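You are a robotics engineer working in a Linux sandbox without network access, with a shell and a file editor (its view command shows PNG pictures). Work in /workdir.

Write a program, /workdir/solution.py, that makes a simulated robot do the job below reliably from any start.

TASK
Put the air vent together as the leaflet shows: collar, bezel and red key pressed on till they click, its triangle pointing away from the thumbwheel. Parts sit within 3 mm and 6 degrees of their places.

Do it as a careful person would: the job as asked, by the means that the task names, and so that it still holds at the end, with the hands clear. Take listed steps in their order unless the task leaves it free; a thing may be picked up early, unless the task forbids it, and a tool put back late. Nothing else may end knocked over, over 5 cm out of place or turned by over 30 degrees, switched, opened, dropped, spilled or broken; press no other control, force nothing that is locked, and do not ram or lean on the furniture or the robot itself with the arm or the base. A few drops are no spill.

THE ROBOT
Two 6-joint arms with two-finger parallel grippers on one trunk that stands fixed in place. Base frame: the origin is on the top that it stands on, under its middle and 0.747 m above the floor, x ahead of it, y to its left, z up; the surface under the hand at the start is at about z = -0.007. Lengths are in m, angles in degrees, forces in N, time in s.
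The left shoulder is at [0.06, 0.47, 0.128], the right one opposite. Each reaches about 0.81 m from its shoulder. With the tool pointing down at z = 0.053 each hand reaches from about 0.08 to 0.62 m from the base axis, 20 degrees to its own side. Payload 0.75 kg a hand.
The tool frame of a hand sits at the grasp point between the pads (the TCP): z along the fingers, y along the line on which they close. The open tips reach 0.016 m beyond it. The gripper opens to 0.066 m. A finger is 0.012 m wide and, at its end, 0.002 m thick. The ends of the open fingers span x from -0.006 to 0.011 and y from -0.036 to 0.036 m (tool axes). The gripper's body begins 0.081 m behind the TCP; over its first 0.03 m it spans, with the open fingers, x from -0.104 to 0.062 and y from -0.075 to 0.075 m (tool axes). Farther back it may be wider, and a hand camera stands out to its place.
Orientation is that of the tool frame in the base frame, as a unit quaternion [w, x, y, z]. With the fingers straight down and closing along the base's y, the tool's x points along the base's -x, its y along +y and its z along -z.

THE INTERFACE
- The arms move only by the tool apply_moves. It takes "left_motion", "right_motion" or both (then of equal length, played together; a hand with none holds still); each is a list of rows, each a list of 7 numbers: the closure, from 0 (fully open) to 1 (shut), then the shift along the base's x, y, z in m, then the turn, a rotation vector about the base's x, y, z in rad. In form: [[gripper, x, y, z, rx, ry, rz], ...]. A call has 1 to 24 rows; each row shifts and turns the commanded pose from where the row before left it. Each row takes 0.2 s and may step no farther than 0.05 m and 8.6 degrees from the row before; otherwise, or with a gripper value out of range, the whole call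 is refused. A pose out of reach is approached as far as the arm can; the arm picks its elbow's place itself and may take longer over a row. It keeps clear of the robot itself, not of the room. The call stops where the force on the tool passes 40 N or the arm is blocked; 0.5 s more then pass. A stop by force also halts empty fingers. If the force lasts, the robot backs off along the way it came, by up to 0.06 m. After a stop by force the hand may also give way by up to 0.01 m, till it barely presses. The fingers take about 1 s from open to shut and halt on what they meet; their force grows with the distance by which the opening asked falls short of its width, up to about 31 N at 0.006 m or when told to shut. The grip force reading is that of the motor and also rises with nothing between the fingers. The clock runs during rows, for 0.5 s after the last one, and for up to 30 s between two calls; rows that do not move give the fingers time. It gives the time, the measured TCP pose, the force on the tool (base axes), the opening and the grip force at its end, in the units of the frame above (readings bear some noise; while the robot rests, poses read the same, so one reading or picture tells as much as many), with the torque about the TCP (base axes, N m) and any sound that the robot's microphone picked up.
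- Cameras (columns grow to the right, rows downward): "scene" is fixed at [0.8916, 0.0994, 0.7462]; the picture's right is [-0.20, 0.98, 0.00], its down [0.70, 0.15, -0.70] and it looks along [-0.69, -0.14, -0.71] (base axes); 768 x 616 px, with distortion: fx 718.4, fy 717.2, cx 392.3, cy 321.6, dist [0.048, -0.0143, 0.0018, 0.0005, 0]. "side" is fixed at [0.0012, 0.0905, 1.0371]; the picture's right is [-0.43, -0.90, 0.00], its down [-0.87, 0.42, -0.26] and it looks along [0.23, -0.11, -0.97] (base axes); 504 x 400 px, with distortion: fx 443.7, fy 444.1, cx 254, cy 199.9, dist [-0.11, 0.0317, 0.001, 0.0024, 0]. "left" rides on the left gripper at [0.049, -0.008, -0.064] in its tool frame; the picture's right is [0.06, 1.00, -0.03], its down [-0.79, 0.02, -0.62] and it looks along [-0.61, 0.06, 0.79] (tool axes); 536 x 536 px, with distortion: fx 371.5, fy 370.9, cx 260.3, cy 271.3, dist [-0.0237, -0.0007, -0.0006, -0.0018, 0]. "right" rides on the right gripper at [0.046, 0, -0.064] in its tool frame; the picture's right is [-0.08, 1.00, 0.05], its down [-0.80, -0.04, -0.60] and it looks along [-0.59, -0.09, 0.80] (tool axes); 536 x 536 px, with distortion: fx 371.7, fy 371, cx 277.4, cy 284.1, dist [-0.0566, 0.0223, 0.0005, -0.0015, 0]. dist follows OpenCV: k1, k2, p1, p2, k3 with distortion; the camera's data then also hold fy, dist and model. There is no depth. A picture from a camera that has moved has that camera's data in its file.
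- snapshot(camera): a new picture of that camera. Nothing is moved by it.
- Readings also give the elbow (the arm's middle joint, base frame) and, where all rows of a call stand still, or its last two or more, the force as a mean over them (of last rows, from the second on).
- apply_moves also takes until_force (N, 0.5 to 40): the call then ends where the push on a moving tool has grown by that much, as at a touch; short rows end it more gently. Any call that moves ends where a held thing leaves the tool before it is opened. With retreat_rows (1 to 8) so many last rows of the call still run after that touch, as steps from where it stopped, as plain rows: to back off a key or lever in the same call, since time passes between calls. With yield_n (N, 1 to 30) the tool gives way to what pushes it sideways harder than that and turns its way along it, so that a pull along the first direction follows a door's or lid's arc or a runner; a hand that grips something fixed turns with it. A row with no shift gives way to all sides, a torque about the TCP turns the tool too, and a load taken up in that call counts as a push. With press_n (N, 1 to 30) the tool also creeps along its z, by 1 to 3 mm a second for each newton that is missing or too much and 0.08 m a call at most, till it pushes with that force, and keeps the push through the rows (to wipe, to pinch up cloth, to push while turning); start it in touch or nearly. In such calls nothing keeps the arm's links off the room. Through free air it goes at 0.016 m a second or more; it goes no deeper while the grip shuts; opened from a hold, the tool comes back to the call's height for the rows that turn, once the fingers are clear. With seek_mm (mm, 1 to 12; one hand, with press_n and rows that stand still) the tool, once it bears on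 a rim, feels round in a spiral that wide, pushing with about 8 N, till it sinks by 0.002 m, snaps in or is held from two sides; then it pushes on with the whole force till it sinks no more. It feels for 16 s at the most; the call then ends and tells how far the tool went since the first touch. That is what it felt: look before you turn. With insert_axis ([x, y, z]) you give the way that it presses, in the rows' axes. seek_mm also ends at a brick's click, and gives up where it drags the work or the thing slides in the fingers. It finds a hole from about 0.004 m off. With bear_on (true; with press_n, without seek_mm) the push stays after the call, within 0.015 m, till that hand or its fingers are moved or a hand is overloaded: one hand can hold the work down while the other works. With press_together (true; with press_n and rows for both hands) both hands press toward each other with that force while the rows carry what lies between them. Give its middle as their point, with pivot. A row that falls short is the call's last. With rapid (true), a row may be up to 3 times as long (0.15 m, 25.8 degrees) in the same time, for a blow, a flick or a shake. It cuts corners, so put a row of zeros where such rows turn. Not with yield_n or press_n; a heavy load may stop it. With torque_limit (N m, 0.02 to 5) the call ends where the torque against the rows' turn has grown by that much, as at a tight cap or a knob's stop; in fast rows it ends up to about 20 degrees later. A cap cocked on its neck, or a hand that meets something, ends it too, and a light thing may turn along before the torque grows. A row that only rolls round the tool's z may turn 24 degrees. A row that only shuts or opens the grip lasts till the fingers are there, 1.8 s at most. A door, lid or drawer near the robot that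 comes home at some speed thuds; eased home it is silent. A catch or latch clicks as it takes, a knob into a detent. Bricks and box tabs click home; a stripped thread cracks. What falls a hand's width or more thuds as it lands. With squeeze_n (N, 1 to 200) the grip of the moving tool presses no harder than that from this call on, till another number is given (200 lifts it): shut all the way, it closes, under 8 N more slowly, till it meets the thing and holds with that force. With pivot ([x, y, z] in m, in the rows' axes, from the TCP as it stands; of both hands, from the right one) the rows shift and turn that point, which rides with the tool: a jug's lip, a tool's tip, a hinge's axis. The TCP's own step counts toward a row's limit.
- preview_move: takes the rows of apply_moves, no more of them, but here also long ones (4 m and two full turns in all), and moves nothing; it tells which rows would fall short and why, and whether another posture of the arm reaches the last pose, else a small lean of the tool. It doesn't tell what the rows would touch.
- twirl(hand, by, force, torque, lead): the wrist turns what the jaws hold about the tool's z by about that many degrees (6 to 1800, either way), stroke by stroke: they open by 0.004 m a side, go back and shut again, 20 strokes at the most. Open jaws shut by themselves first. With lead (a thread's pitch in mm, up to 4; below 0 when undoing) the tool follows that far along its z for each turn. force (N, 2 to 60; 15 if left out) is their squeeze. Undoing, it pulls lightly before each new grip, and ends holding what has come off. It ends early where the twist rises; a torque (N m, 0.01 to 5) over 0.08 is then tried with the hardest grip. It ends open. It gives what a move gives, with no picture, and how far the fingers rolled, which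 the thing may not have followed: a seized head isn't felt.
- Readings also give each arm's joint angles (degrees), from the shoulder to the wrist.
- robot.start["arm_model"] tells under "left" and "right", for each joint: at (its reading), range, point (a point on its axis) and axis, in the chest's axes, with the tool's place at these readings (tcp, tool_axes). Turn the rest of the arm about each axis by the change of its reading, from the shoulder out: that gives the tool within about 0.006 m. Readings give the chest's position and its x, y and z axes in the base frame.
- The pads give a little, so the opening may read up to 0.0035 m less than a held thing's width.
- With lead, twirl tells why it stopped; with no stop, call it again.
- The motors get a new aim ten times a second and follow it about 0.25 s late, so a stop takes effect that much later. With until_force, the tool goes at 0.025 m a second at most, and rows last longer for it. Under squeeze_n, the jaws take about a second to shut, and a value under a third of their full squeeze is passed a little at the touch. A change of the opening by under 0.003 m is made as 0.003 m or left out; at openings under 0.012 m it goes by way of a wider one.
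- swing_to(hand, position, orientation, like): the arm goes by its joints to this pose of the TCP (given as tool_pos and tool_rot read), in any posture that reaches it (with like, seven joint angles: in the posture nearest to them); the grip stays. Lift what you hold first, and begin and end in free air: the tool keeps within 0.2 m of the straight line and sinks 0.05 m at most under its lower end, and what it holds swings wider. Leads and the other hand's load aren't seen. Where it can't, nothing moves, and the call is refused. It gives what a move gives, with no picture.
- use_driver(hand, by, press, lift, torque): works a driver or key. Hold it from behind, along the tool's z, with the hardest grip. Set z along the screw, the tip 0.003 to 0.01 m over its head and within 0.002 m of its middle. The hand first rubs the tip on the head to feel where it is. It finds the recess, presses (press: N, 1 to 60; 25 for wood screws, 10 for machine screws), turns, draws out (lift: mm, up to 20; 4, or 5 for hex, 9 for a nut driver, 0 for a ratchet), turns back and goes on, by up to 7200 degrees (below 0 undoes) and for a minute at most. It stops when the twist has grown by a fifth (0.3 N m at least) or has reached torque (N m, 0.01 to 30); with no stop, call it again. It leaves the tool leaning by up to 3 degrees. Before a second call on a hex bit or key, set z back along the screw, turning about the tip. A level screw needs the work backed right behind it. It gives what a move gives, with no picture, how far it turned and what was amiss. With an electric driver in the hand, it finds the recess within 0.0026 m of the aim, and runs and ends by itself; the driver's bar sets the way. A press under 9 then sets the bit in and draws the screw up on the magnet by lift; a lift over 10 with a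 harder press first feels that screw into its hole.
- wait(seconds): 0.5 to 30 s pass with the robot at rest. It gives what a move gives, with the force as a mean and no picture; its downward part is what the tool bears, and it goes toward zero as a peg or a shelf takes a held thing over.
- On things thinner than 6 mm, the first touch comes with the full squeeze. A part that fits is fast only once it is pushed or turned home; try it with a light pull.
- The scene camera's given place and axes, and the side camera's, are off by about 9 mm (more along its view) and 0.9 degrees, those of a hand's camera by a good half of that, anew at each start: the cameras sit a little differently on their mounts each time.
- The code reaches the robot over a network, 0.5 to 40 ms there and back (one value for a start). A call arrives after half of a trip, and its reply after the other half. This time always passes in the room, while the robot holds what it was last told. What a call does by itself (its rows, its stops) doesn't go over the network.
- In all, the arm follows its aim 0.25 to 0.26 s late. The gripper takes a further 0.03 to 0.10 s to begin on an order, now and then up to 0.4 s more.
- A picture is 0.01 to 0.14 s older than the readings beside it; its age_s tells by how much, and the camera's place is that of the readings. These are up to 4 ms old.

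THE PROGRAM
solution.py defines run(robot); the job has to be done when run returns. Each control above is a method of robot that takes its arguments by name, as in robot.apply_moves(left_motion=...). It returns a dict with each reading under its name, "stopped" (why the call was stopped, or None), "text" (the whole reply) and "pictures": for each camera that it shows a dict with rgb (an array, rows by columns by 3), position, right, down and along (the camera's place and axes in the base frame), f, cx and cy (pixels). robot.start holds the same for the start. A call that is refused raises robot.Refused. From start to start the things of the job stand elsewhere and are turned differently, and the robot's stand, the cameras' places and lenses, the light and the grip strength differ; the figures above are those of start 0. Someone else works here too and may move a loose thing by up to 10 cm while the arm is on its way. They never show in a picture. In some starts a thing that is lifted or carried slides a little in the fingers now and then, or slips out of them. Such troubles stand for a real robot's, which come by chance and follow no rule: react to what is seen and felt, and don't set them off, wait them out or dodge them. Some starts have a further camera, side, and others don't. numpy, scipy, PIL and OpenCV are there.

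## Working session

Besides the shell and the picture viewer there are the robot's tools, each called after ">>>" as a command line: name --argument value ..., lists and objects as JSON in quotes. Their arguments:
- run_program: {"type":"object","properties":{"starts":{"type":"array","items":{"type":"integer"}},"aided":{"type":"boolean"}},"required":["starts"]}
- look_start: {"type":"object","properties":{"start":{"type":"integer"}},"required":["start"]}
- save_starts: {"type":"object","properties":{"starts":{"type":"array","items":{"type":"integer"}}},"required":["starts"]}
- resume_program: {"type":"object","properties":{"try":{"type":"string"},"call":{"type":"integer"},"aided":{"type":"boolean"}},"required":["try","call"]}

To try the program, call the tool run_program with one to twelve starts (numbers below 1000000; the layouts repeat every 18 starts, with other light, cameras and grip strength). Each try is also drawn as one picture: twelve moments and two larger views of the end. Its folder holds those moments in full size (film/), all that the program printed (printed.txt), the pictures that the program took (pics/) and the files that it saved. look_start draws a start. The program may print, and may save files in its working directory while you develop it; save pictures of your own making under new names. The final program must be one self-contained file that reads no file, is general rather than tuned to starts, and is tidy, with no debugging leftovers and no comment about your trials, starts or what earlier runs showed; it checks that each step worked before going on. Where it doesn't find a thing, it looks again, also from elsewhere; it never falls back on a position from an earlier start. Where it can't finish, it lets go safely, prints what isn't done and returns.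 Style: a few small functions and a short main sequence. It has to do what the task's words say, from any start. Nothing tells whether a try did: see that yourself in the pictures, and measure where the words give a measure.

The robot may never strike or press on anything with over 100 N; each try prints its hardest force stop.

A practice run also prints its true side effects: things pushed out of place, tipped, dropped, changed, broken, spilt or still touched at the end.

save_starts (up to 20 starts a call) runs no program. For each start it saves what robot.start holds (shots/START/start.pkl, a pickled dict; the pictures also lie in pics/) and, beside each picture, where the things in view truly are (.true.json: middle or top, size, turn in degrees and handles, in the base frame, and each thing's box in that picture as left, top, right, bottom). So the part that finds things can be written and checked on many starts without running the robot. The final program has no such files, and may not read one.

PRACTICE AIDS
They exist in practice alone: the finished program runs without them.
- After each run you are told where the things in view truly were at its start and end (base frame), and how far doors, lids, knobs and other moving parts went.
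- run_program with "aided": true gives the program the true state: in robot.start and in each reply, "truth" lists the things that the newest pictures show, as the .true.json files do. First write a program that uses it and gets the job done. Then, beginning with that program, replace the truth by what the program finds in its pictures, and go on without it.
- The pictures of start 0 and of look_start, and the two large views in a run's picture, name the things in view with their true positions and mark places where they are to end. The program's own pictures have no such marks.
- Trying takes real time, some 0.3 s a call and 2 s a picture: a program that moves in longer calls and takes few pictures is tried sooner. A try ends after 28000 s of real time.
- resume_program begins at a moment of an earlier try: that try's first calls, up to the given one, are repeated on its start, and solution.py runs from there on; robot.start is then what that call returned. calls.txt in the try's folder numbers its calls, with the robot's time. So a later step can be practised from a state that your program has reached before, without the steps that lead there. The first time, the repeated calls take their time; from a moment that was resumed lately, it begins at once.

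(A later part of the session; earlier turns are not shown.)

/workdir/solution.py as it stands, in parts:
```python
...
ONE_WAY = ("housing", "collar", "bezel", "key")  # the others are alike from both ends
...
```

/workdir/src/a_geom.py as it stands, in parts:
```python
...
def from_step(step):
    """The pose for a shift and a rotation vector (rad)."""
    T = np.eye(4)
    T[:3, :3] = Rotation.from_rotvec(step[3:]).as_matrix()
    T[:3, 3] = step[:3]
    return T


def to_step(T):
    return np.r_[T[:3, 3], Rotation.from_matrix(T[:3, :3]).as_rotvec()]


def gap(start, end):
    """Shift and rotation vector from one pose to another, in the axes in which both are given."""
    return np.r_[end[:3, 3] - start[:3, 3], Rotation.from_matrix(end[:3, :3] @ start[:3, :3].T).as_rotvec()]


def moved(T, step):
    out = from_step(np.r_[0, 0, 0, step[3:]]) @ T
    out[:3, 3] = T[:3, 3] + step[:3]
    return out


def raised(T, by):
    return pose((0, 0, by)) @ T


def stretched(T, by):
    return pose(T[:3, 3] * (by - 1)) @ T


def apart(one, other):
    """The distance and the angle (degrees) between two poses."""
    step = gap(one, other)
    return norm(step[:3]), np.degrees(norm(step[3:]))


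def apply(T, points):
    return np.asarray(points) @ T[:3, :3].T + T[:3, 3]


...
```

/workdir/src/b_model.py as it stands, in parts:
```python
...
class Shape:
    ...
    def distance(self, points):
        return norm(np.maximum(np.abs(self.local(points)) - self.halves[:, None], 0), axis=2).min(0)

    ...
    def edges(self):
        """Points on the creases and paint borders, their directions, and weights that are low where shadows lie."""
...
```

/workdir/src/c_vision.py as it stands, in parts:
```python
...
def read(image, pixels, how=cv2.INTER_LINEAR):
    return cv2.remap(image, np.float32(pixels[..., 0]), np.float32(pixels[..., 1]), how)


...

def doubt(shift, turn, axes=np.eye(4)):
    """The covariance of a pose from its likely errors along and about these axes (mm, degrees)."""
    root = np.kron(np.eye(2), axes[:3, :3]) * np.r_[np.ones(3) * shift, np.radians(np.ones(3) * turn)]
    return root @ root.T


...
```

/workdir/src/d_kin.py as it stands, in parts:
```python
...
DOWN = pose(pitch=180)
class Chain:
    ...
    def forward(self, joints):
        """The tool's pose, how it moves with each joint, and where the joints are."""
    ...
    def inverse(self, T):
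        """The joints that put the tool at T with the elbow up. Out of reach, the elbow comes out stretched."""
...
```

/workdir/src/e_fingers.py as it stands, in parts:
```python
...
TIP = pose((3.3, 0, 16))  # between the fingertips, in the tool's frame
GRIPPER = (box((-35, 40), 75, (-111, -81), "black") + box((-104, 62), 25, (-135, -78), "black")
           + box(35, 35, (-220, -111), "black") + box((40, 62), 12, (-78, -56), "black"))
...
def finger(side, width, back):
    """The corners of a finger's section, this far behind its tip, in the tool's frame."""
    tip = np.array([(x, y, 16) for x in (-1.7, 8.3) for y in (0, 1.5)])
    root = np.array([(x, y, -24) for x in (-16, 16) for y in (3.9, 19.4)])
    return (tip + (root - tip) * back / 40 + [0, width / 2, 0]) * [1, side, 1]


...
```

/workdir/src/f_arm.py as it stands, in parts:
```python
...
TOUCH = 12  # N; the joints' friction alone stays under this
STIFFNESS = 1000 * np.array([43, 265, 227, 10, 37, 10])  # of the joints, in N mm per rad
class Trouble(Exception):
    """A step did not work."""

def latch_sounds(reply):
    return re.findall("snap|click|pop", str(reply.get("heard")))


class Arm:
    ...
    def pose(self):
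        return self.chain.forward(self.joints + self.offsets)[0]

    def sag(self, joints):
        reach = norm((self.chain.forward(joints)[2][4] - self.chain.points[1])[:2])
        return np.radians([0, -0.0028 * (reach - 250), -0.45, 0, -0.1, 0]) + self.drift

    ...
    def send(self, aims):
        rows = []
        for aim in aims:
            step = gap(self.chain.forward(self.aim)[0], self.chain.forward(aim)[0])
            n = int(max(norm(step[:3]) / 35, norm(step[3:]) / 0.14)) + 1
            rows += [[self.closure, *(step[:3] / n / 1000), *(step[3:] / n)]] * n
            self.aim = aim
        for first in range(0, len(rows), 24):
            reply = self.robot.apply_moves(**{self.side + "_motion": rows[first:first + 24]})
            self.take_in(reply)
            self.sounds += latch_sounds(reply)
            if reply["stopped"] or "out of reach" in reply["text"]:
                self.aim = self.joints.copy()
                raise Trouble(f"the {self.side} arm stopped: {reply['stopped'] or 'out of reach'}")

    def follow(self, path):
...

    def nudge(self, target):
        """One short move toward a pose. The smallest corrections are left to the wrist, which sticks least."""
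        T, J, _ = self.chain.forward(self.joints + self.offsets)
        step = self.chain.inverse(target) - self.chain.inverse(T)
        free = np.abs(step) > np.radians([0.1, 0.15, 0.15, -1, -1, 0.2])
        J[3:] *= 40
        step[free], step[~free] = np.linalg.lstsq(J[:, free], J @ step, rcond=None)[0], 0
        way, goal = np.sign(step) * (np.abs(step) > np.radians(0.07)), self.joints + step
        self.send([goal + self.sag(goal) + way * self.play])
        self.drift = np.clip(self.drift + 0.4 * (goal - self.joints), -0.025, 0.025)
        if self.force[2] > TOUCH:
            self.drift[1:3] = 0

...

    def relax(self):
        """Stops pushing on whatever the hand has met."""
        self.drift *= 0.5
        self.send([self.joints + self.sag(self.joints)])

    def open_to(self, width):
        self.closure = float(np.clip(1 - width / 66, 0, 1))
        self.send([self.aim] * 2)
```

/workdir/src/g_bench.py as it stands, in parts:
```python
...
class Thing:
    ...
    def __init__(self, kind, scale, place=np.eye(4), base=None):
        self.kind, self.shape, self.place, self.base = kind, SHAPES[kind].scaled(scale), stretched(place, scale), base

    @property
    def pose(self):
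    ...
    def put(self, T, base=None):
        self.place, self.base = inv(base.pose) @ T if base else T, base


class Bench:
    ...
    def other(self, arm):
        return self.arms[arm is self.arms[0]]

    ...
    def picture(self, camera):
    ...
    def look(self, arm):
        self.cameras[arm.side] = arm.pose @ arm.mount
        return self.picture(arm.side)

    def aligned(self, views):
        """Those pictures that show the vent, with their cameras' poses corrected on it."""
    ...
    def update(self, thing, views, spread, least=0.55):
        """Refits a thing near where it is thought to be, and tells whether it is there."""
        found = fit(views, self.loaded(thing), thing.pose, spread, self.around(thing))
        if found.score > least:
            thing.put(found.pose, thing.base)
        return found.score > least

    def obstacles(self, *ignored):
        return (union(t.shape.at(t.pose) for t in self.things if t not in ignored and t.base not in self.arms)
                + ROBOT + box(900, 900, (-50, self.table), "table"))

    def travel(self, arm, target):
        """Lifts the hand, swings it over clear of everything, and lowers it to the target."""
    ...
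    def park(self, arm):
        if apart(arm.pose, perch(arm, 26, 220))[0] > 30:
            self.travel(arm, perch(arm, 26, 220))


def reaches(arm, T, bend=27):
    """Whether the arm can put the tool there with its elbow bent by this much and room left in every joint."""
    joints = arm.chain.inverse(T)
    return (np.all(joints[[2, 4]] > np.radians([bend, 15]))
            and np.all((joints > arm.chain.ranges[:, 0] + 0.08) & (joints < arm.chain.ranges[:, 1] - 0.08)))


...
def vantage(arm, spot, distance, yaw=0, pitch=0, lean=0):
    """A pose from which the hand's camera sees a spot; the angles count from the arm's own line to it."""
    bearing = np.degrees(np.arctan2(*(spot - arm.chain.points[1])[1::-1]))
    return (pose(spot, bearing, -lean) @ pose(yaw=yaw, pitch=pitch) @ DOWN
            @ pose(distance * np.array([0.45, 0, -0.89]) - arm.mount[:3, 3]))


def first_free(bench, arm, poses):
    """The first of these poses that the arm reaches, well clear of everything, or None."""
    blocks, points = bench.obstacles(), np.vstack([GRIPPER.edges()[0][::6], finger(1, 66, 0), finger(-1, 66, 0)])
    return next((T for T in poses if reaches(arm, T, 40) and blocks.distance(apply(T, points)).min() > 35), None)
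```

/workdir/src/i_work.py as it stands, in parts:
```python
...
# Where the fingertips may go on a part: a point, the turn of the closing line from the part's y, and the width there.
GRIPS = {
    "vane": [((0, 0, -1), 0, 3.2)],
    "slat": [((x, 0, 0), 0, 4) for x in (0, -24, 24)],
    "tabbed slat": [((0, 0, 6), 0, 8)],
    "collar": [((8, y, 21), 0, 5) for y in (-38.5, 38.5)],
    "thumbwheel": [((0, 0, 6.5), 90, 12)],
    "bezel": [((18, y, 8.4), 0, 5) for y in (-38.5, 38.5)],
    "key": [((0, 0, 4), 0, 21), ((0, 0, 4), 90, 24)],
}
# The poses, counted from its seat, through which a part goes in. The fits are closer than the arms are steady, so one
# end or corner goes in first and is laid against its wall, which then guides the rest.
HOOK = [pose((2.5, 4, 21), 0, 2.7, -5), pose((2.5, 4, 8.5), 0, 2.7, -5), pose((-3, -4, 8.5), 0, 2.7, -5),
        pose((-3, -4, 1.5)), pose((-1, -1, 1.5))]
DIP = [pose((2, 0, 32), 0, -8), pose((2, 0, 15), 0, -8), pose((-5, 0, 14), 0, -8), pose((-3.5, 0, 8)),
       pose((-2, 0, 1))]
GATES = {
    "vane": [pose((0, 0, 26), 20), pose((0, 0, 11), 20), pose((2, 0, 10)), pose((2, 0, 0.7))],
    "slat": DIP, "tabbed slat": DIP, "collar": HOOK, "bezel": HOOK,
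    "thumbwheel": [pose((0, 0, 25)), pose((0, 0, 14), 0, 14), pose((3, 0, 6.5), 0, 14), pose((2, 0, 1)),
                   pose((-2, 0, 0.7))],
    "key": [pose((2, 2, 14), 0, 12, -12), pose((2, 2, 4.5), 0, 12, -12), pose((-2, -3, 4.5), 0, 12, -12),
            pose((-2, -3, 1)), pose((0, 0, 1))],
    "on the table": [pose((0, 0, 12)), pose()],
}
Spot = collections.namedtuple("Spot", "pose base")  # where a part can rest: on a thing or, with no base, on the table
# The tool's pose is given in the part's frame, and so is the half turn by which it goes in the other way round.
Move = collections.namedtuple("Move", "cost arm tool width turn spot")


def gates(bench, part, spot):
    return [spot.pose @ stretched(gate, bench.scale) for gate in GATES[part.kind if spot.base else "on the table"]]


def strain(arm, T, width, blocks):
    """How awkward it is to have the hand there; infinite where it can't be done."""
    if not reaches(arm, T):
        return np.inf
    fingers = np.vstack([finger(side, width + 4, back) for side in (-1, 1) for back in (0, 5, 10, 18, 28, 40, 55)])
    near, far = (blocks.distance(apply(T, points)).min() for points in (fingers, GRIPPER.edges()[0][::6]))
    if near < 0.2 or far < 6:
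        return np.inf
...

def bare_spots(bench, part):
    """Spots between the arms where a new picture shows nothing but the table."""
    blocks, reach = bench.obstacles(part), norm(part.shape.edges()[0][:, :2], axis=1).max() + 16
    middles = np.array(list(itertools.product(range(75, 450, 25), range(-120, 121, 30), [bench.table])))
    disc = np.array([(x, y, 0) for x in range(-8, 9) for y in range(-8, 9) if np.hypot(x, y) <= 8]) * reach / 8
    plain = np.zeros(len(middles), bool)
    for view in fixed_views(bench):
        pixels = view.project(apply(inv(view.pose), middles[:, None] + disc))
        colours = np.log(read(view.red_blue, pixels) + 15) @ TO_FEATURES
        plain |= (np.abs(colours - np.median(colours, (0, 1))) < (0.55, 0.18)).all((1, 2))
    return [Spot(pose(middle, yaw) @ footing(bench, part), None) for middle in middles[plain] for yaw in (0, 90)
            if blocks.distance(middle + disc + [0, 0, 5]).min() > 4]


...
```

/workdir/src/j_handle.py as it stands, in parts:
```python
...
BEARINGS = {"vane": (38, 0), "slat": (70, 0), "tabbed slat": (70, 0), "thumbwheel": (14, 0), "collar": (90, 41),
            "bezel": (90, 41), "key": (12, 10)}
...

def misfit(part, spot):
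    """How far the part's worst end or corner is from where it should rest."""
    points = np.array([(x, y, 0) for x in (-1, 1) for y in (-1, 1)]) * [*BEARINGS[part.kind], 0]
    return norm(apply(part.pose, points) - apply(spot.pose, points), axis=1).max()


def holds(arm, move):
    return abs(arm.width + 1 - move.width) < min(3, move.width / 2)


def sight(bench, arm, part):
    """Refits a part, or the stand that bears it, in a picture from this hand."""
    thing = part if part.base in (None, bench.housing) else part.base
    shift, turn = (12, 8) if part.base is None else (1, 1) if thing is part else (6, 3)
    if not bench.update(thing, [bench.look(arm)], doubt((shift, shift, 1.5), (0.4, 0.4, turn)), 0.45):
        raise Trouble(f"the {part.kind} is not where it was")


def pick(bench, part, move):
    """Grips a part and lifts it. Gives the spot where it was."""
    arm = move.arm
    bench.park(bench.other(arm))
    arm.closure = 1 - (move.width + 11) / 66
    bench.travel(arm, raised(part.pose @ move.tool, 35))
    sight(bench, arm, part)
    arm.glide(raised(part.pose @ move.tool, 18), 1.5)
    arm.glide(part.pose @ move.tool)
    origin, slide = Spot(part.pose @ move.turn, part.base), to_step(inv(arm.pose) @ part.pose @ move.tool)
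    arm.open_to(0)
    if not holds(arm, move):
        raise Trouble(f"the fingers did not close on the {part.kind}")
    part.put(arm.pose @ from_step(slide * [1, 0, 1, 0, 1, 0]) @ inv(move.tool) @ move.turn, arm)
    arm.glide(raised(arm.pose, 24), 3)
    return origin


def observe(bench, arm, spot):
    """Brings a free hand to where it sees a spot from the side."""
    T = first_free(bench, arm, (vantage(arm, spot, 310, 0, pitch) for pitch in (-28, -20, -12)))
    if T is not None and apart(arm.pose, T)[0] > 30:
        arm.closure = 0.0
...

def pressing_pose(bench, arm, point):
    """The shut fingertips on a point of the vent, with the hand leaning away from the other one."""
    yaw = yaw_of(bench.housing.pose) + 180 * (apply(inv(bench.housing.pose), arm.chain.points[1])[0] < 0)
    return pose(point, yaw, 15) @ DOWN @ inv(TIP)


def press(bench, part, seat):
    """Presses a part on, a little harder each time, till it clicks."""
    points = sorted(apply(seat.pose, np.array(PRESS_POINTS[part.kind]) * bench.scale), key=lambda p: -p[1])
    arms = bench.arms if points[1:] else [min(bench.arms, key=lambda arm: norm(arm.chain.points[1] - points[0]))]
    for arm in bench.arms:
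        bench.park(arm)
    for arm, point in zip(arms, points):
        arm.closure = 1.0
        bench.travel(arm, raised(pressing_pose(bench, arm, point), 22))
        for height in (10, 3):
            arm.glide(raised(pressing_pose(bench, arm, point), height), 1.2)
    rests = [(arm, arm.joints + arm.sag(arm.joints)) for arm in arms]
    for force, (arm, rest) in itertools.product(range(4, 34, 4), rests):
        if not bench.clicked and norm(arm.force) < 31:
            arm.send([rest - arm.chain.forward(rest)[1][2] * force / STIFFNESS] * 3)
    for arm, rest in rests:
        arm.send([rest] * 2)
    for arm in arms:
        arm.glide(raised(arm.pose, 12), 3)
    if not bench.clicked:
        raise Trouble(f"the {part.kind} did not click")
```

```bash
cd /workdir && python3 - <<'E'
p='src/f_arm.py'; s=open(p).read()
s=s.replace('''def latch_sounds''','''class Bump(Trouble):
    """An arm was stopped by force."""


def latch_sounds''')
s=s.replace('''                raise Trouble(f"the {self.side} arm stopped: {reply['stopped'] or 'out of reach'}")
''','''                why = reply["stopped"] or "out of reach"
                raise (Bump if "force" in why else Trouble)(f"the {self.side} arm did not get there ({why})")
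''')
a=s.index('    def nudge'); b=s.index('    def open_to')
s=s[:a]+'''    def nudge(self, target, push=None):
        """One short move toward a pose. The smallest corrections are left to the wrist, which sticks least.

        With a push (force and torque), the hand also bears on what it touches, and lets that guide it.
        """
        T, J, _ = self.chain.forward(self.joints + self.offsets)
        step, guided = self.chain.inverse(target) - self.chain.inverse(T), push is not None
        load, free = J.T @ push / STIFFNESS if guided else 0, np.abs(step) > np.radians([0.1, 0.15, 0.15, -1, -1, 0.2])
        J[3:] *= 40
        step[free], step[~free] = np.linalg.lstsq(J[:, free], J @ step, rcond=None)[0], 0
        way, goal = np.sign(step) * (np.abs(step) > np.radians(0.07)), self.joints + step
        self.send([goal + self.sag(goal) + way * self.play + load])
        gain = np.array([0, 0.4, 0.4, 0, 0, 0]) if guided else 0.4
        self.drift = np.clip(self.drift + gain * (goal - self.joints), -0.025, 0.025)

    def glide(self, target, within=0.6, push=None):
        """Goes straight to a pose nearby in short steps. It ends early where it comes down on something."""
        start, step, heard = self.pose, gap(self.pose, target), len(self.sounds)
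        shares = np.linspace(0, 1, int(max(norm(step[:3]) / 6, norm(step[3:]) / 0.1)) + 2)[1:]
        for share in [*shares, *[1] * (5 if push is None else 2)]:
            self.nudge(self.level_with(moved(start, share * step)), push)
            if self.force[2] > TOUCH:
                self.drift[1:3] = 0
            if (norm(gap(self.pose, self.level_with(target)) * [1, 1, 0.6, 30, 30, 50]) < within
                    or step[2] < 2 and (self.force[2] > TOUCH or self.sounds[heard:])):
                break

    def level_with(self, T):
        """The pose at the hand's own height, if that is near enough: the heavy joints would only hunt about it."""
        above = self.pose[2, 3] - T[2, 3]
        return raised(T, above) if -2.2 < above < 1 else T

    def relax(self):
        """Stops pushing on whatever the hand has met."""
        self.drift[:] = 0
        self.send([self.joints + self.sag(self.joints)])

'''+s[b:]
open(p,'w').write(s)

p='src/g_bench.py'; s=open(p).read()
s=s.replace('''    return (np.all(joints[[2, 4]] > np.radians([bend, 15]))
''','''    return (bend < np.degrees(joints[2]) < 150 and np.degrees(joints[4]) > 15
''')
s=s.replace('''stretched(place, scale), base
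''','''stretched(place, scale), base
        self.tried = []  # the moves that were begun with it
''')
open(p,'w').write(s)

p='src/c_vision.py'; s=open(p).read()
s=s.replace('''def doubt(shift, turn, axes=np.eye(4)):
    """The covariance of a pose from its likely errors along and about these axes (mm, degrees)."""
    root = np.kron(np.eye(2), axes[:3, :3]) * np.r_[np.ones(3) * shift, np.radians(np.ones(3) * turn)]
''','''def doubt(shift, turn, axes=np.eye(4), lever=(0, 0, 0)):
    """The covariance of a pose from its likely errors along and about these axes (mm, degrees)."""
    root = np.kron(np.eye(2), axes[:3, :3]) * np.r_[np.ones(3) * shift, np.radians(np.ones(3) * turn)]
    root[:3] += np.cross(root[3:].T, lever).T
''')
open(p,'w').write(s)

p='src/i_work.py'; s=open(p).read()
a=s.index('GRIPS = {'); b=s.index('def bare_spots')
s=s[:a]+'''GRIPS = {
    "vane": [((0, 0, -4), 0, 3.2)],
    "slat": [((x, 0, 0), 0, 4) for x in (-28, 28)],
    "tabbed slat": [((0, 0, 6), 0, 8)],
    "collar": [((8, y, 20), 0, 5) for y in (-38.5, 38.5)],
    "thumbwheel": [((0, 0, 6.5), 90, 12)],
    "bezel": [((18, y, 5.5), 0, 7.8) for y in (-39.9, 39.9)],
    "key": [((0, 0, 4), 0, 21), ((0, 0, 4), 90, 24)],
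}
# How a part goes in: shifts and angles (yaw, pitch, roll) counted from its seat and, once it is guided, a sideways
# push in N. The fits are closer than the arms are steady, so one end or corner goes in first and is laid against its
# wall, which then guides the rest.
HOOK = [((2.5, 4, 20), (0, 2.7, -6), None), ((2.5, 4, 8.5), (0, 2.7, -6), None),
        ((-0.5, -0.2, 8.8), (0, 2.7, -6), (-1.5, -1.5)), ((-0.6, -0.2, 6), (0, 1.35, -6), (-2.5, -2)),
        ((-0.8, -0.2, 4), (0, 0, -6), (-2, -2.5)), ((-0.8, -0.5, 2), (0, 0, -3), (-1, -2.5)),
        ((-0.8, -0.8, 0.5), (0, 0, 0), (-0.5, -1)), ((0, 0, 0), (0, 0, 0), (0, 0))]
DIP = [((2, 0, 32), (0, -8, 0), None), ((2, 0, 15), (0, -8, 0), None), ((-2.5, 0, 14), (0, -8, 0), (-1.5, 0)),
       ((-1, 0, 8), (0, 0, 0), (-1.5, 0)), ((-0.5, 0, 0.3), (0, 0, 0), (0, 0)), ((1, 0, 0.5), (0, 0, 0), (1.2, 0))]
GATES = {
    "vane": [((0, 0, 26), (20, 0, 0), None), ((0, 0, 11), (20, 0, 0), None), ((0.5, 0, 10), (0, 0, 0), (0.3, 0)),
             ((1, 0, 0.3), (0, 0, 0), (0.3, 0))],
    "slat": DIP, "tabbed slat": DIP, "collar": HOOK, "bezel": HOOK,
    "thumbwheel": [((0, 0, 25), (0, 0, 0), None), ((0, 0, 14), (0, 14, 0), None), ((1.5, 0, 6), (0, 14, 0), (1.2, 0)),
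                   ((1, 0, 0.5), (0, 0, 0), (0.8, 0)), ((-1, 0, 0.5), (0, 0, 0), (-1, 0))],
    "key": [((2, 2, 14), (0, 12, -12), None), ((2, 2, 4), (0, 12, -12), None),
            ((-0.5, -0.5, 4.2), (0, 12, -12), (-1.2, -1)), ((-0.5, -0.5, 0.8), (0, 0, 0), (-1.2, -1)),
            ((0, 0, 0.3), (0, 0, 0), (0, 0))],
    "on the table": [((0, 0, 12), (0, 0, 0), None), ((0, 0, 0), (0, 0, 0), (0, 0))],
}
Spot = collections.namedtuple("Spot", "pose base")  # where a part can rest: on a thing or, with no base, on the table
# The tool's pose is given in the part's frame, and so is the half turn by which it goes in the other way round.
Move = collections.namedtuple("Move", "cost arm tool width turn spot")


def gates(bench, part, spot, side):
    """The part's poses and pushes on its way into a spot, with one side or the other going first."""
    for shift, angles, push in GATES[part.kind if spot.base else "on the table"]:
        yield (spot.pose @ pose(np.multiply(shift, [1, side, 1]) * bench.scale, *np.multiply(angles, [side, 1, side])),
               push and spot.pose[:3, :2] @ np.multiply(push, [1, side]))


def strain(arm, T, width, blocks):
    """How awkward it is to have the hand there; infinite where it can't be done."""
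    if not reaches(arm, T):
        return np.inf
    fingers = np.vstack([finger(side, width + 2, back) for side in (-1, 1) for back in (0, 5, 10, 18, 28, 40, 55)])
    near, far = (blocks.distance(apply(T, points)).min() for points in (fingers, GRIPPER.edges()[0][::6]))
    _, _, elbow, _, _, wrist = np.degrees(arm.chain.inverse(T))
    faults = [(4 - near) / 3, 6 * (near < 0.2), (30 - far) / 8, (55 - elbow) / 10, (elbow - 142) / 4,
              (abs(wrist) - 140) / 15]
    return np.maximum(faults, 0).sum() if far > 6 else np.inf


def best_move(bench, part, start, spot):
    """The easiest way for one hand to take a part from a pose to a spot. Grips that were tried count as harder."""
    blocks, best = bench.obstacles(part), Move(np.inf, *[None] * 5)
    way = [T for side in (1, -1) for T, push in gates(bench, part, spot, side) if push is None] + [spot.pose]
    turns = [pose(yaw=by) for by in ((0,) if part.kind in ONE_WAY else (0, 180))]
    for pitch, arm, (point, yaw, width), flip, turn in itertools.product(
            (0, 12, -12, 24, -24, 36, -36), bench.arms, GRIPS[part.kind], (0, 180), turns):
        tool = pose(np.array(point) * bench.scale + [0, 0, abs(pitch) / 24], yaw + flip, pitch) @ DOWN @ inv(TIP)
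        cost = abs(pitch) / 20 + (pitch < 0) * 0.2 + sum(m.arm is arm and np.allclose(m.tool, tool) for m in part.tried)
        for poses in ([T @ turn for T in way + [raised(way[0], 20)]], [start, raised(start, 35)]):
            if cost < best.cost:
                cost += max(strain(arm, T @ tool, width * bench.scale, blocks) for T in poses)
        if cost < best.cost:
            best = Move(cost, arm, tool, width * bench.scale, turn, spot)
    return best


'''+s[b:]
open(p,'w').write(s)

p='src/j_handle.py'; s=open(p).read()
a=s.index('def misfit'); b=s.index('def pressing_pose')
s=s[:a]+'''def misfit(part, spot):
    """How far the part's worst end or corner is from where it should rest; sideways it has some play."""
    points = np.array([(x, y, 0) for x in (-1, 1) for y in (-1, 1)]) * [*BEARINGS[part.kind], 0]
    return (np.abs(apply(inv(spot.pose) @ part.pose, points) - points) * [0.7, 0.7, 1]).max()


def holds(move):
    return max(move.width / 2 - 0.6, move.width - 5) < move.arm.width < move.width + 3.2


def sight(bench, arm, part):
    """Refits a part on the table, or the stand that bears it, in a picture from this hand."""
    shift, turn = (6, 3) if part.base else (12, 8)
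    if not bench.update(part.base or part, [bench.look(arm)], doubt((shift, shift, 1.5), (0.4, 0.4, turn)), 0.45):
        raise Trouble(f"the {part.kind} is not where it was")


def pick(bench, part, move):
    """Grips a part and lifts it. Gives the spot where it was."""
    arm = move.arm
    bench.park(bench.other(arm))
    arm.closure = 1 - (move.width + (7 if part.base is bench.housing else 11)) / 66
    bench.travel(arm, raised(part.pose @ move.tool, 35))
    if part.base is not bench.housing:
        sight(bench, arm, part)
    part.tried.append(move)
    arm.glide(raised(part.pose @ move.tool, 18), 1.5)
    arm.glide(part.pose @ move.tool)
    origin, slide = Spot(part.pose @ move.turn, part.base), to_step(inv(arm.pose) @ part.pose @ move.tool)
    arm.open_to(0)
    if not holds(move):
        raise Trouble(f"the fingers did not close on the {part.kind}")
    part.put(arm.pose @ from_step(slide * [1, 0, 1, 0, 1, 0]) @ inv(move.tool) @ move.turn, arm)
    arm.rise(24)
    return origin


def observe(bench, arm, spot):
    """Brings a free hand to where it sees a spot from the side."""
    T = first_free(bench, arm, (vantage(arm, spot, 310, 0, pitch) for pitch in (-28, -20, -12)))
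    if T is not None and apart(arm.pose, T)[0] > 30:
        arm.closure = 0.0
        bench.travel(arm, T)


def watch(bench, part, move):
    """Refits the part in the hand, since it may have slid."""
    arm = move.arm
    views = [bench.look(arm)] + bench.aligned([bench.look(bench.other(arm)), bench.picture("scene")])
    spread = doubt((1.5, 0.6, 2.5), (1.5, 6, 0.8), arm.pose, gap(arm.pose @ TIP, part.pose)[:3])
    if not (holds(move) and bench.update(part, views, spread, 0.25)):
        raise Trouble(f"the {part.kind} is not in the hand")


def place(bench, part, move, spot, side):
    """Tries to bring the part in the hand into a spot, and tells whether it went in."""
    arm, way = move.arm, list(gates(bench, part, spot, side))
    try:
        bench.travel(arm, raised(way[0][0], 12) @ inv(part.place))
        if spot.base is bench.housing:
            observe(bench, bench.other(arm), way[0][0][:3, 3])
        watch(bench, part, move)
        for n, (T, force) in enumerate(way):
            if not bench.clicked:
                push = None if force is None else np.r_[force, np.cross(gap(arm.pose, part.pose)[:3], force)]
                arm.glide(T @ inv(part.place), 0.8 if n == 1 else 1.3, push)
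        arm.relax()
        watch(bench, part, move)
    except Trouble:
        if not holds(move):
            raise
        arm.relax()
        return bench.clicked
    return bench.clicked or misfit(part, spot) < 4


def carry(bench, part, move):
    """Takes a part to its spot, or back to where it was if it won't go in, and lets go of it."""
    arm, spot, origin = move.arm, move.spot, pick(bench, part, move)
    for side in (1, -1, 1):
        if place(bench, part, move, spot, side):
            break
        arm.rise(20)
    else:
        spot = origin
        place(bench, part, move, spot, 1)
    part.put(*spot)
    arm.open_to(arm.width + 8)
    arm.rise(20)


'''+s[b:]
s=s.replace("arm.glide(raised(arm.pose, 12), 3)","arm.rise(12)")
open(p,'w').write(s)
p='src/f_arm.py'; s=open(p).read()
s=s.replace('''    def relax(self):''','''    def rise(self, by):
        self.glide(raised(self.pose, by), 4, np.zeros(6))

    def relax(self):''')
open(p,'w').write(s)
E
```

```text
(no output)
```

```bash
cd /workdir && wc -l src/*.py ex/*.py && cat mk.sh && cat src/a_geom.py src/b_model.py src/b_parts.py
```

```text
   73 src/a_geom.py
  101 src/b_model.py
   43 src/b_parts.py
  188 src/c_vision.py
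   43 src/d_kin.py
   47 src/e_fingers.py
  114 src/f_arm.py
  129 src/g_bench.py
  143 src/h_find.py
  106 src/i_work.py
  129 src/j_handle.py
   61 src/k_main.py
   48 ex/dbg.py
   14 ex/e1.py
   30 ex/e2.py
   35 ex/e3.py
   30 ex/full.py
   39 ex/survey.py
 1373 total
#!/bin/bash
# usage: mk.sh tail.py  -> solution.py
cd /workdir; cat src/[a-y]_*.py "$@" > solution.py; python3 -m py_compile solution.py && wc -l solution.py
"""Puts the air vent together: vanes, collar, slats, thumbwheel, bezel, red key.

Every thing is a model made of boxes whose edges are fitted to the pictures. The hands are steered by what their own
cameras see, since the arms' readings are too rough for the fits. Lengths are in mm, poses are 4 x 4 matrices.
"""
import collections
import itertools
import re

import cv2
import numpy as np
from numpy.linalg import inv, norm
from scipy.optimize import least_squares
from scipy.spatial.transform import Rotation


# ---------------------------------------------------------------- poses

def pose(at=(0, 0, 0), yaw=0.0, pitch=0.0, roll=0.0):
    T = np.eye(4)
    T[:3, :3] = Rotation.from_euler("ZYX", [yaw, pitch, roll], degrees=True).as_matrix()
    T[:3, 3] = at
    return T


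def from_step(step):
    """The pose for a shift and a rotation vector (rad)."""
    T = np.eye(4)
    T[:3, :3] = Rotation.from_rotvec(step[3:]).as_matrix()
    T[:3, 3] = step[:3]
    return T


def to_step(T):
    return np.r_[T[:3, 3], Rotation.from_matrix(T[:3, :3]).as_rotvec()]


def gap(start, end):
    """Shift and rotation vector from one pose to another, in the axes in which both are given."""
    return np.r_[end[:3, 3] - start[:3, 3], Rotation.from_matrix(end[:3, :3] @ start[:3, :3].T).as_rotvec()]


def moved(T, step):
    out = from_step(np.r_[0, 0, 0, step[3:]]) @ T
    out[:3, 3] = T[:3, 3] + step[:3]
    return out


def raised(T, by):
    return pose((0, 0, by)) @ T


def stretched(T, by):
    return pose(T[:3, 3] * (by - 1)) @ T


def apart(one, other):
    """The distance and the angle (degrees) between two poses."""
    step = gap(one, other)
    return norm(step[:3]), np.degrees(norm(step[3:]))


def apply(T, points):
    return np.asarray(points) @ T[:3, :3].T + T[:3, 3]


def yaw_of(T):
    return np.degrees(np.arctan2(T[1, 0], T[0, 0]))


def unit(v):
    return v / (norm(v, axis=-1, keepdims=True) + 1e-9)


# ---------------------------------------------------------------- shapes

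# Rough (red, blue) values of a material's top faces and of its side faces.
PAINTS = {"table": ((60, 120), (60, 120)), "wood": ((200, 125), (120, 60)), "black": ((48, 55), (9, 9)),
          "grey": ((125, 140), (48, 55)), "chrome": ((180, 190), (70, 85)), "white": ((235, 235), (140, 135)),
          "shaded": ((165, 160), (140, 135)), "red": ((220, 45), (150, 20))}
SHADES = np.log(np.array(list(PAINTS.values()), float) + 15)


class Shape:
    """A union of boxes, each with a pose, half sizes and a paint."""

    def __init__(self, boxes=()):
        self.boxes = list(boxes)
        self.poses = np.array([b[0] for b in self.boxes], np.float32).reshape(-1, 4, 4)
        self.halves = np.array([b[1] for b in self.boxes], np.float32).reshape(-1, 3)
        self.paints = np.array([list(PAINTS).index(b[2]) for b in self.boxes], int)
        self._edges = None

    def __add__(self, other):
        return Shape(self.boxes + other.boxes)

    def at(self, T):
        return Shape((T @ B, half, paint) for B, half, paint in self.boxes)

    def scaled(self, by):
        return Shape((stretched(B, by), half * by, paint) for B, half, paint in self.boxes)

    def local(self, points):
        """The points in every box's own axes: boxes by points by 3."""
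        return (np.float32(points)[None] - self.poses[:, None, :3, 3]) @ self.poses[:, :3, :3]

    def distance(self, points):
        return norm(np.maximum(np.abs(self.local(points)) - self.halves[:, None], 0), axis=2).min(0)

    def paint_at(self, points):
        inside = (np.abs(self.local(points)) < self.halves[:, None]).all(2)
        return np.where(inside.any(0), self.paints[inside.argmax(0)], 0)

    def edges(self):
        """Points on the creases and paint borders, their directions, and weights that are low where shadows lie."""
        if self._edges is None:
            spacing = np.clip(self.halves.max() / 15, 1.5, 3.5)
            found = []
            for B, half, _ in self.boxes:
                for k, a, b in itertools.product(range(3), (-1, 1), (-1, 1)):
                    (along, u, v), size = np.roll(B[:3, :3].T, -k, 0), np.roll(half, -k)
                    n = int(round(2 * size[0] / spacing))
                    middle = B[:3, 3] + a * size[1] * u + b * size[2] * v
                    found += [(middle + size[0] * ((2 * i + 1) / n - 1) * along, along, u, v) for i in range(n)]
            points, along, u, v = np.array(found).transpose(1, 0, 2)
            around = np.sort([self.paint_at(points + a * u + b * v) for a in (-.3, .3) for b in (-.3, .3)], axis=0)
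            solid = (around > 0).sum(0)
            keep = (solid % 2 == 1) | ((solid == 2) & (around[2] != around[3]))
            shaded = (solid == 3) | (points[:, 2] < points[:, 2].min() + 0.1)
            self._edges = points[keep], along[keep], np.where(shaded, 0.25, 1)[keep]
        return self._edges

    def cast(self, eye, rays, shrink=0.0):
        """How far along each ray it meets the shape, and the shade there (the table's where it misses)."""
        start = self.local([eye])
        slope = 1 / (np.float32(rays)[None] @ self.poses[:, :3, :3] + np.float32(1e-9))
        middle, reach = -start * slope, np.abs(slope) * (self.halves[:, None] - shrink)
        near, far = middle - reach, middle + reach
        enter = np.maximum(np.maximum(near[..., 0], near[..., 1]), near[..., 2])
        enter[(enter > np.minimum(np.minimum(far[..., 0], far[..., 1]), far[..., 2])) | (enter < 0)] = np.inf
        hit, each = enter.argmin(0), np.arange(len(rays))
        upright = np.abs(self.poses[hit, 2, near[hit, each].argmax(1)]) < 0.5
        return enter[hit, each], SHADES[np.where(enter[hit, each] < np.inf, self.paints[hit], 0), upright.astype(int)]


def box(xs, ys, zs, paint):
    """A box from three ranges; a single number stands for minus to plus that much."""
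    spans = np.array([(-s, s) if np.isscalar(s) else sorted(s) for s in (xs, ys, zs)], float)
    return Shape([(pose(spans.mean(1)), (spans[:, 1] - spans[:, 0]) / 2, paint)])


def union(shapes):
    return Shape(b for shape in shapes for b in shape.boxes)


def twice(shape):
    return shape + shape.at(pose(yaw=180))


def frame(outer, inner, zs, paint):
    return twice(box(outer[0], (inner[1], outer[1]), zs, paint) + box((inner[0], outer[0]), inner[1], zs, paint))


def comb(half, ys, zs, notches, paint):
    """A wall along x with notches in its top."""
    ends = [-half] + [x + side * 3.4 for x in notches for side in (-1, 1)] + [half]
    teeth = [box(ends[i:i + 2], ys, (zs[1] - 6, zs[1]), paint) for i in range(0, len(ends), 2)]
    return union(teeth) + box(half, ys, (zs[0], zs[1] - 6), paint)


def drum(half, radius, sides, paint):
    """A cylinder along x."""
    plank = box(half, radius * np.tan(np.pi / sides), radius, paint)
    return union(plank.at(pose(roll=360 * i / sides)) for i in range(sides // 2))

# ---------------------------------------------------------------- the things, at their nominal size

ACROSS = pose(yaw=90)
VANE_SLOTS, SLAT_SLOTS = (-69, -43, -17, 9, 35), (-27, -9, 9, 27)
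VANE_RACK, SLAT_RACK = (-64, -32, 0, 32, 64), (-45, -15, 15, 45)
PIN_DEPTH = 3.3  # of a pin's axis under the top of the wall that bears it


def stand(half, length, notches):
    return (twice(comb(length, (half - 5, half), (0, 28), notches, "white"))
            + box(length, half - 5, (0, 3.3), "shaded")).at(ACROSS)


SKIRT = frame((92.8, 43.8), (90, 41), (0, 7.6), "grey")
SLAT = (box(66, 2, (8.7, 10.7), "chrome") + box(66, 1.5, (-17.3, 8.7), "black") + twice(box((66, 72), 2, 2, "black")))
SHAPES = {
    "housing": union(comb(90, (36 * s, 41 * s), (0, 36), VANE_SLOTS, "black") for s in (-1, 1))
    + box((-90, -85), 36, (0, 36), "black") + box((51, 90), 36, (0, 36), "black") + box(118, 66, (-8, 0), "wood")
    + twice(union(box(xs, ys, (0, 15), "wood")
                  for xs, ys in (((90, 102.6), 24.8), ((42, 78), (41, 53.6)), ((-42, -78), (41, 53.6))))),
    "vane stand": stand(41, 80, VANE_RACK),
    "slat stand": stand(73, 61, SLAT_RACK),
    "wheel stand": stand(17, 16, (0,)),
    "vane": box(35, 1.6, (-17.3, 10.7), "grey") + twice(box((35, 40), 2, 2, "grey")),
    "slat": SLAT,
    "tabbed slat": box(14.4, 4, (5, 16.7), "chrome") + SLAT,
    "collar": twice(box(90, (36, 41), (5, 36), "grey")) + SKIRT
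    + union(comb(36, (-x - 5, -x), (5, 36), notches, "grey").at(ACROSS)
            for x, notches in ((-90, SLAT_SLOTS), (51, SLAT_SLOTS), (56, (-14,)), (85, (-14,)))),
    "thumbwheel": drum(6, 17, 24, "black") + drum(11, 4.5, 8, "black") + box(16, 2, 2, "black"),
    "bezel": frame((90, 41), (85, 36), (5, 14), "chrome") + frame((92.8, 43.8), (90, 41), (0, 7.6), "chrome")
    + box((51, 61), 36, (5, 14), "chrome") + box((61, 85), (5.6, 36), (5, 14), "chrome")
    + box((64.2, 81.8), (14.7, 29.3), (14, 19), "black"),
    "key": union(box(6.5, (3, 4.6), (12.4, 13), "white").at(pose((0, -1.5, 0), yaw)) for yaw in (60, 180, 300))
    + box(12, 10.5, (0, 12.9), "red"),
    "leaflet": box(210, (0, 3), (0, 303), "white").at(pose(roll=-30)),
}
ONE_WAY = ("housing", "collar", "bezel", "key")  # the others are alike from both ends
# The leaflet's steps: each part with its seat on the housing.
STEPS = ([("vane", pose((x, 0, 32.7), 90)) for x in VANE_SLOTS] + [("collar", pose((0, 0, 31)))]
         + [("tabbed slat" if y == -9 else "slat", pose((-17, y, 63.7))) for y in (-9, -27, 9, 27)]
         + [("thumbwheel", pose((73, -14, 63.7))), ("bezel", pose((0, 0, 62.2))), ("key", pose((73, 22, 76.3)))])
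```

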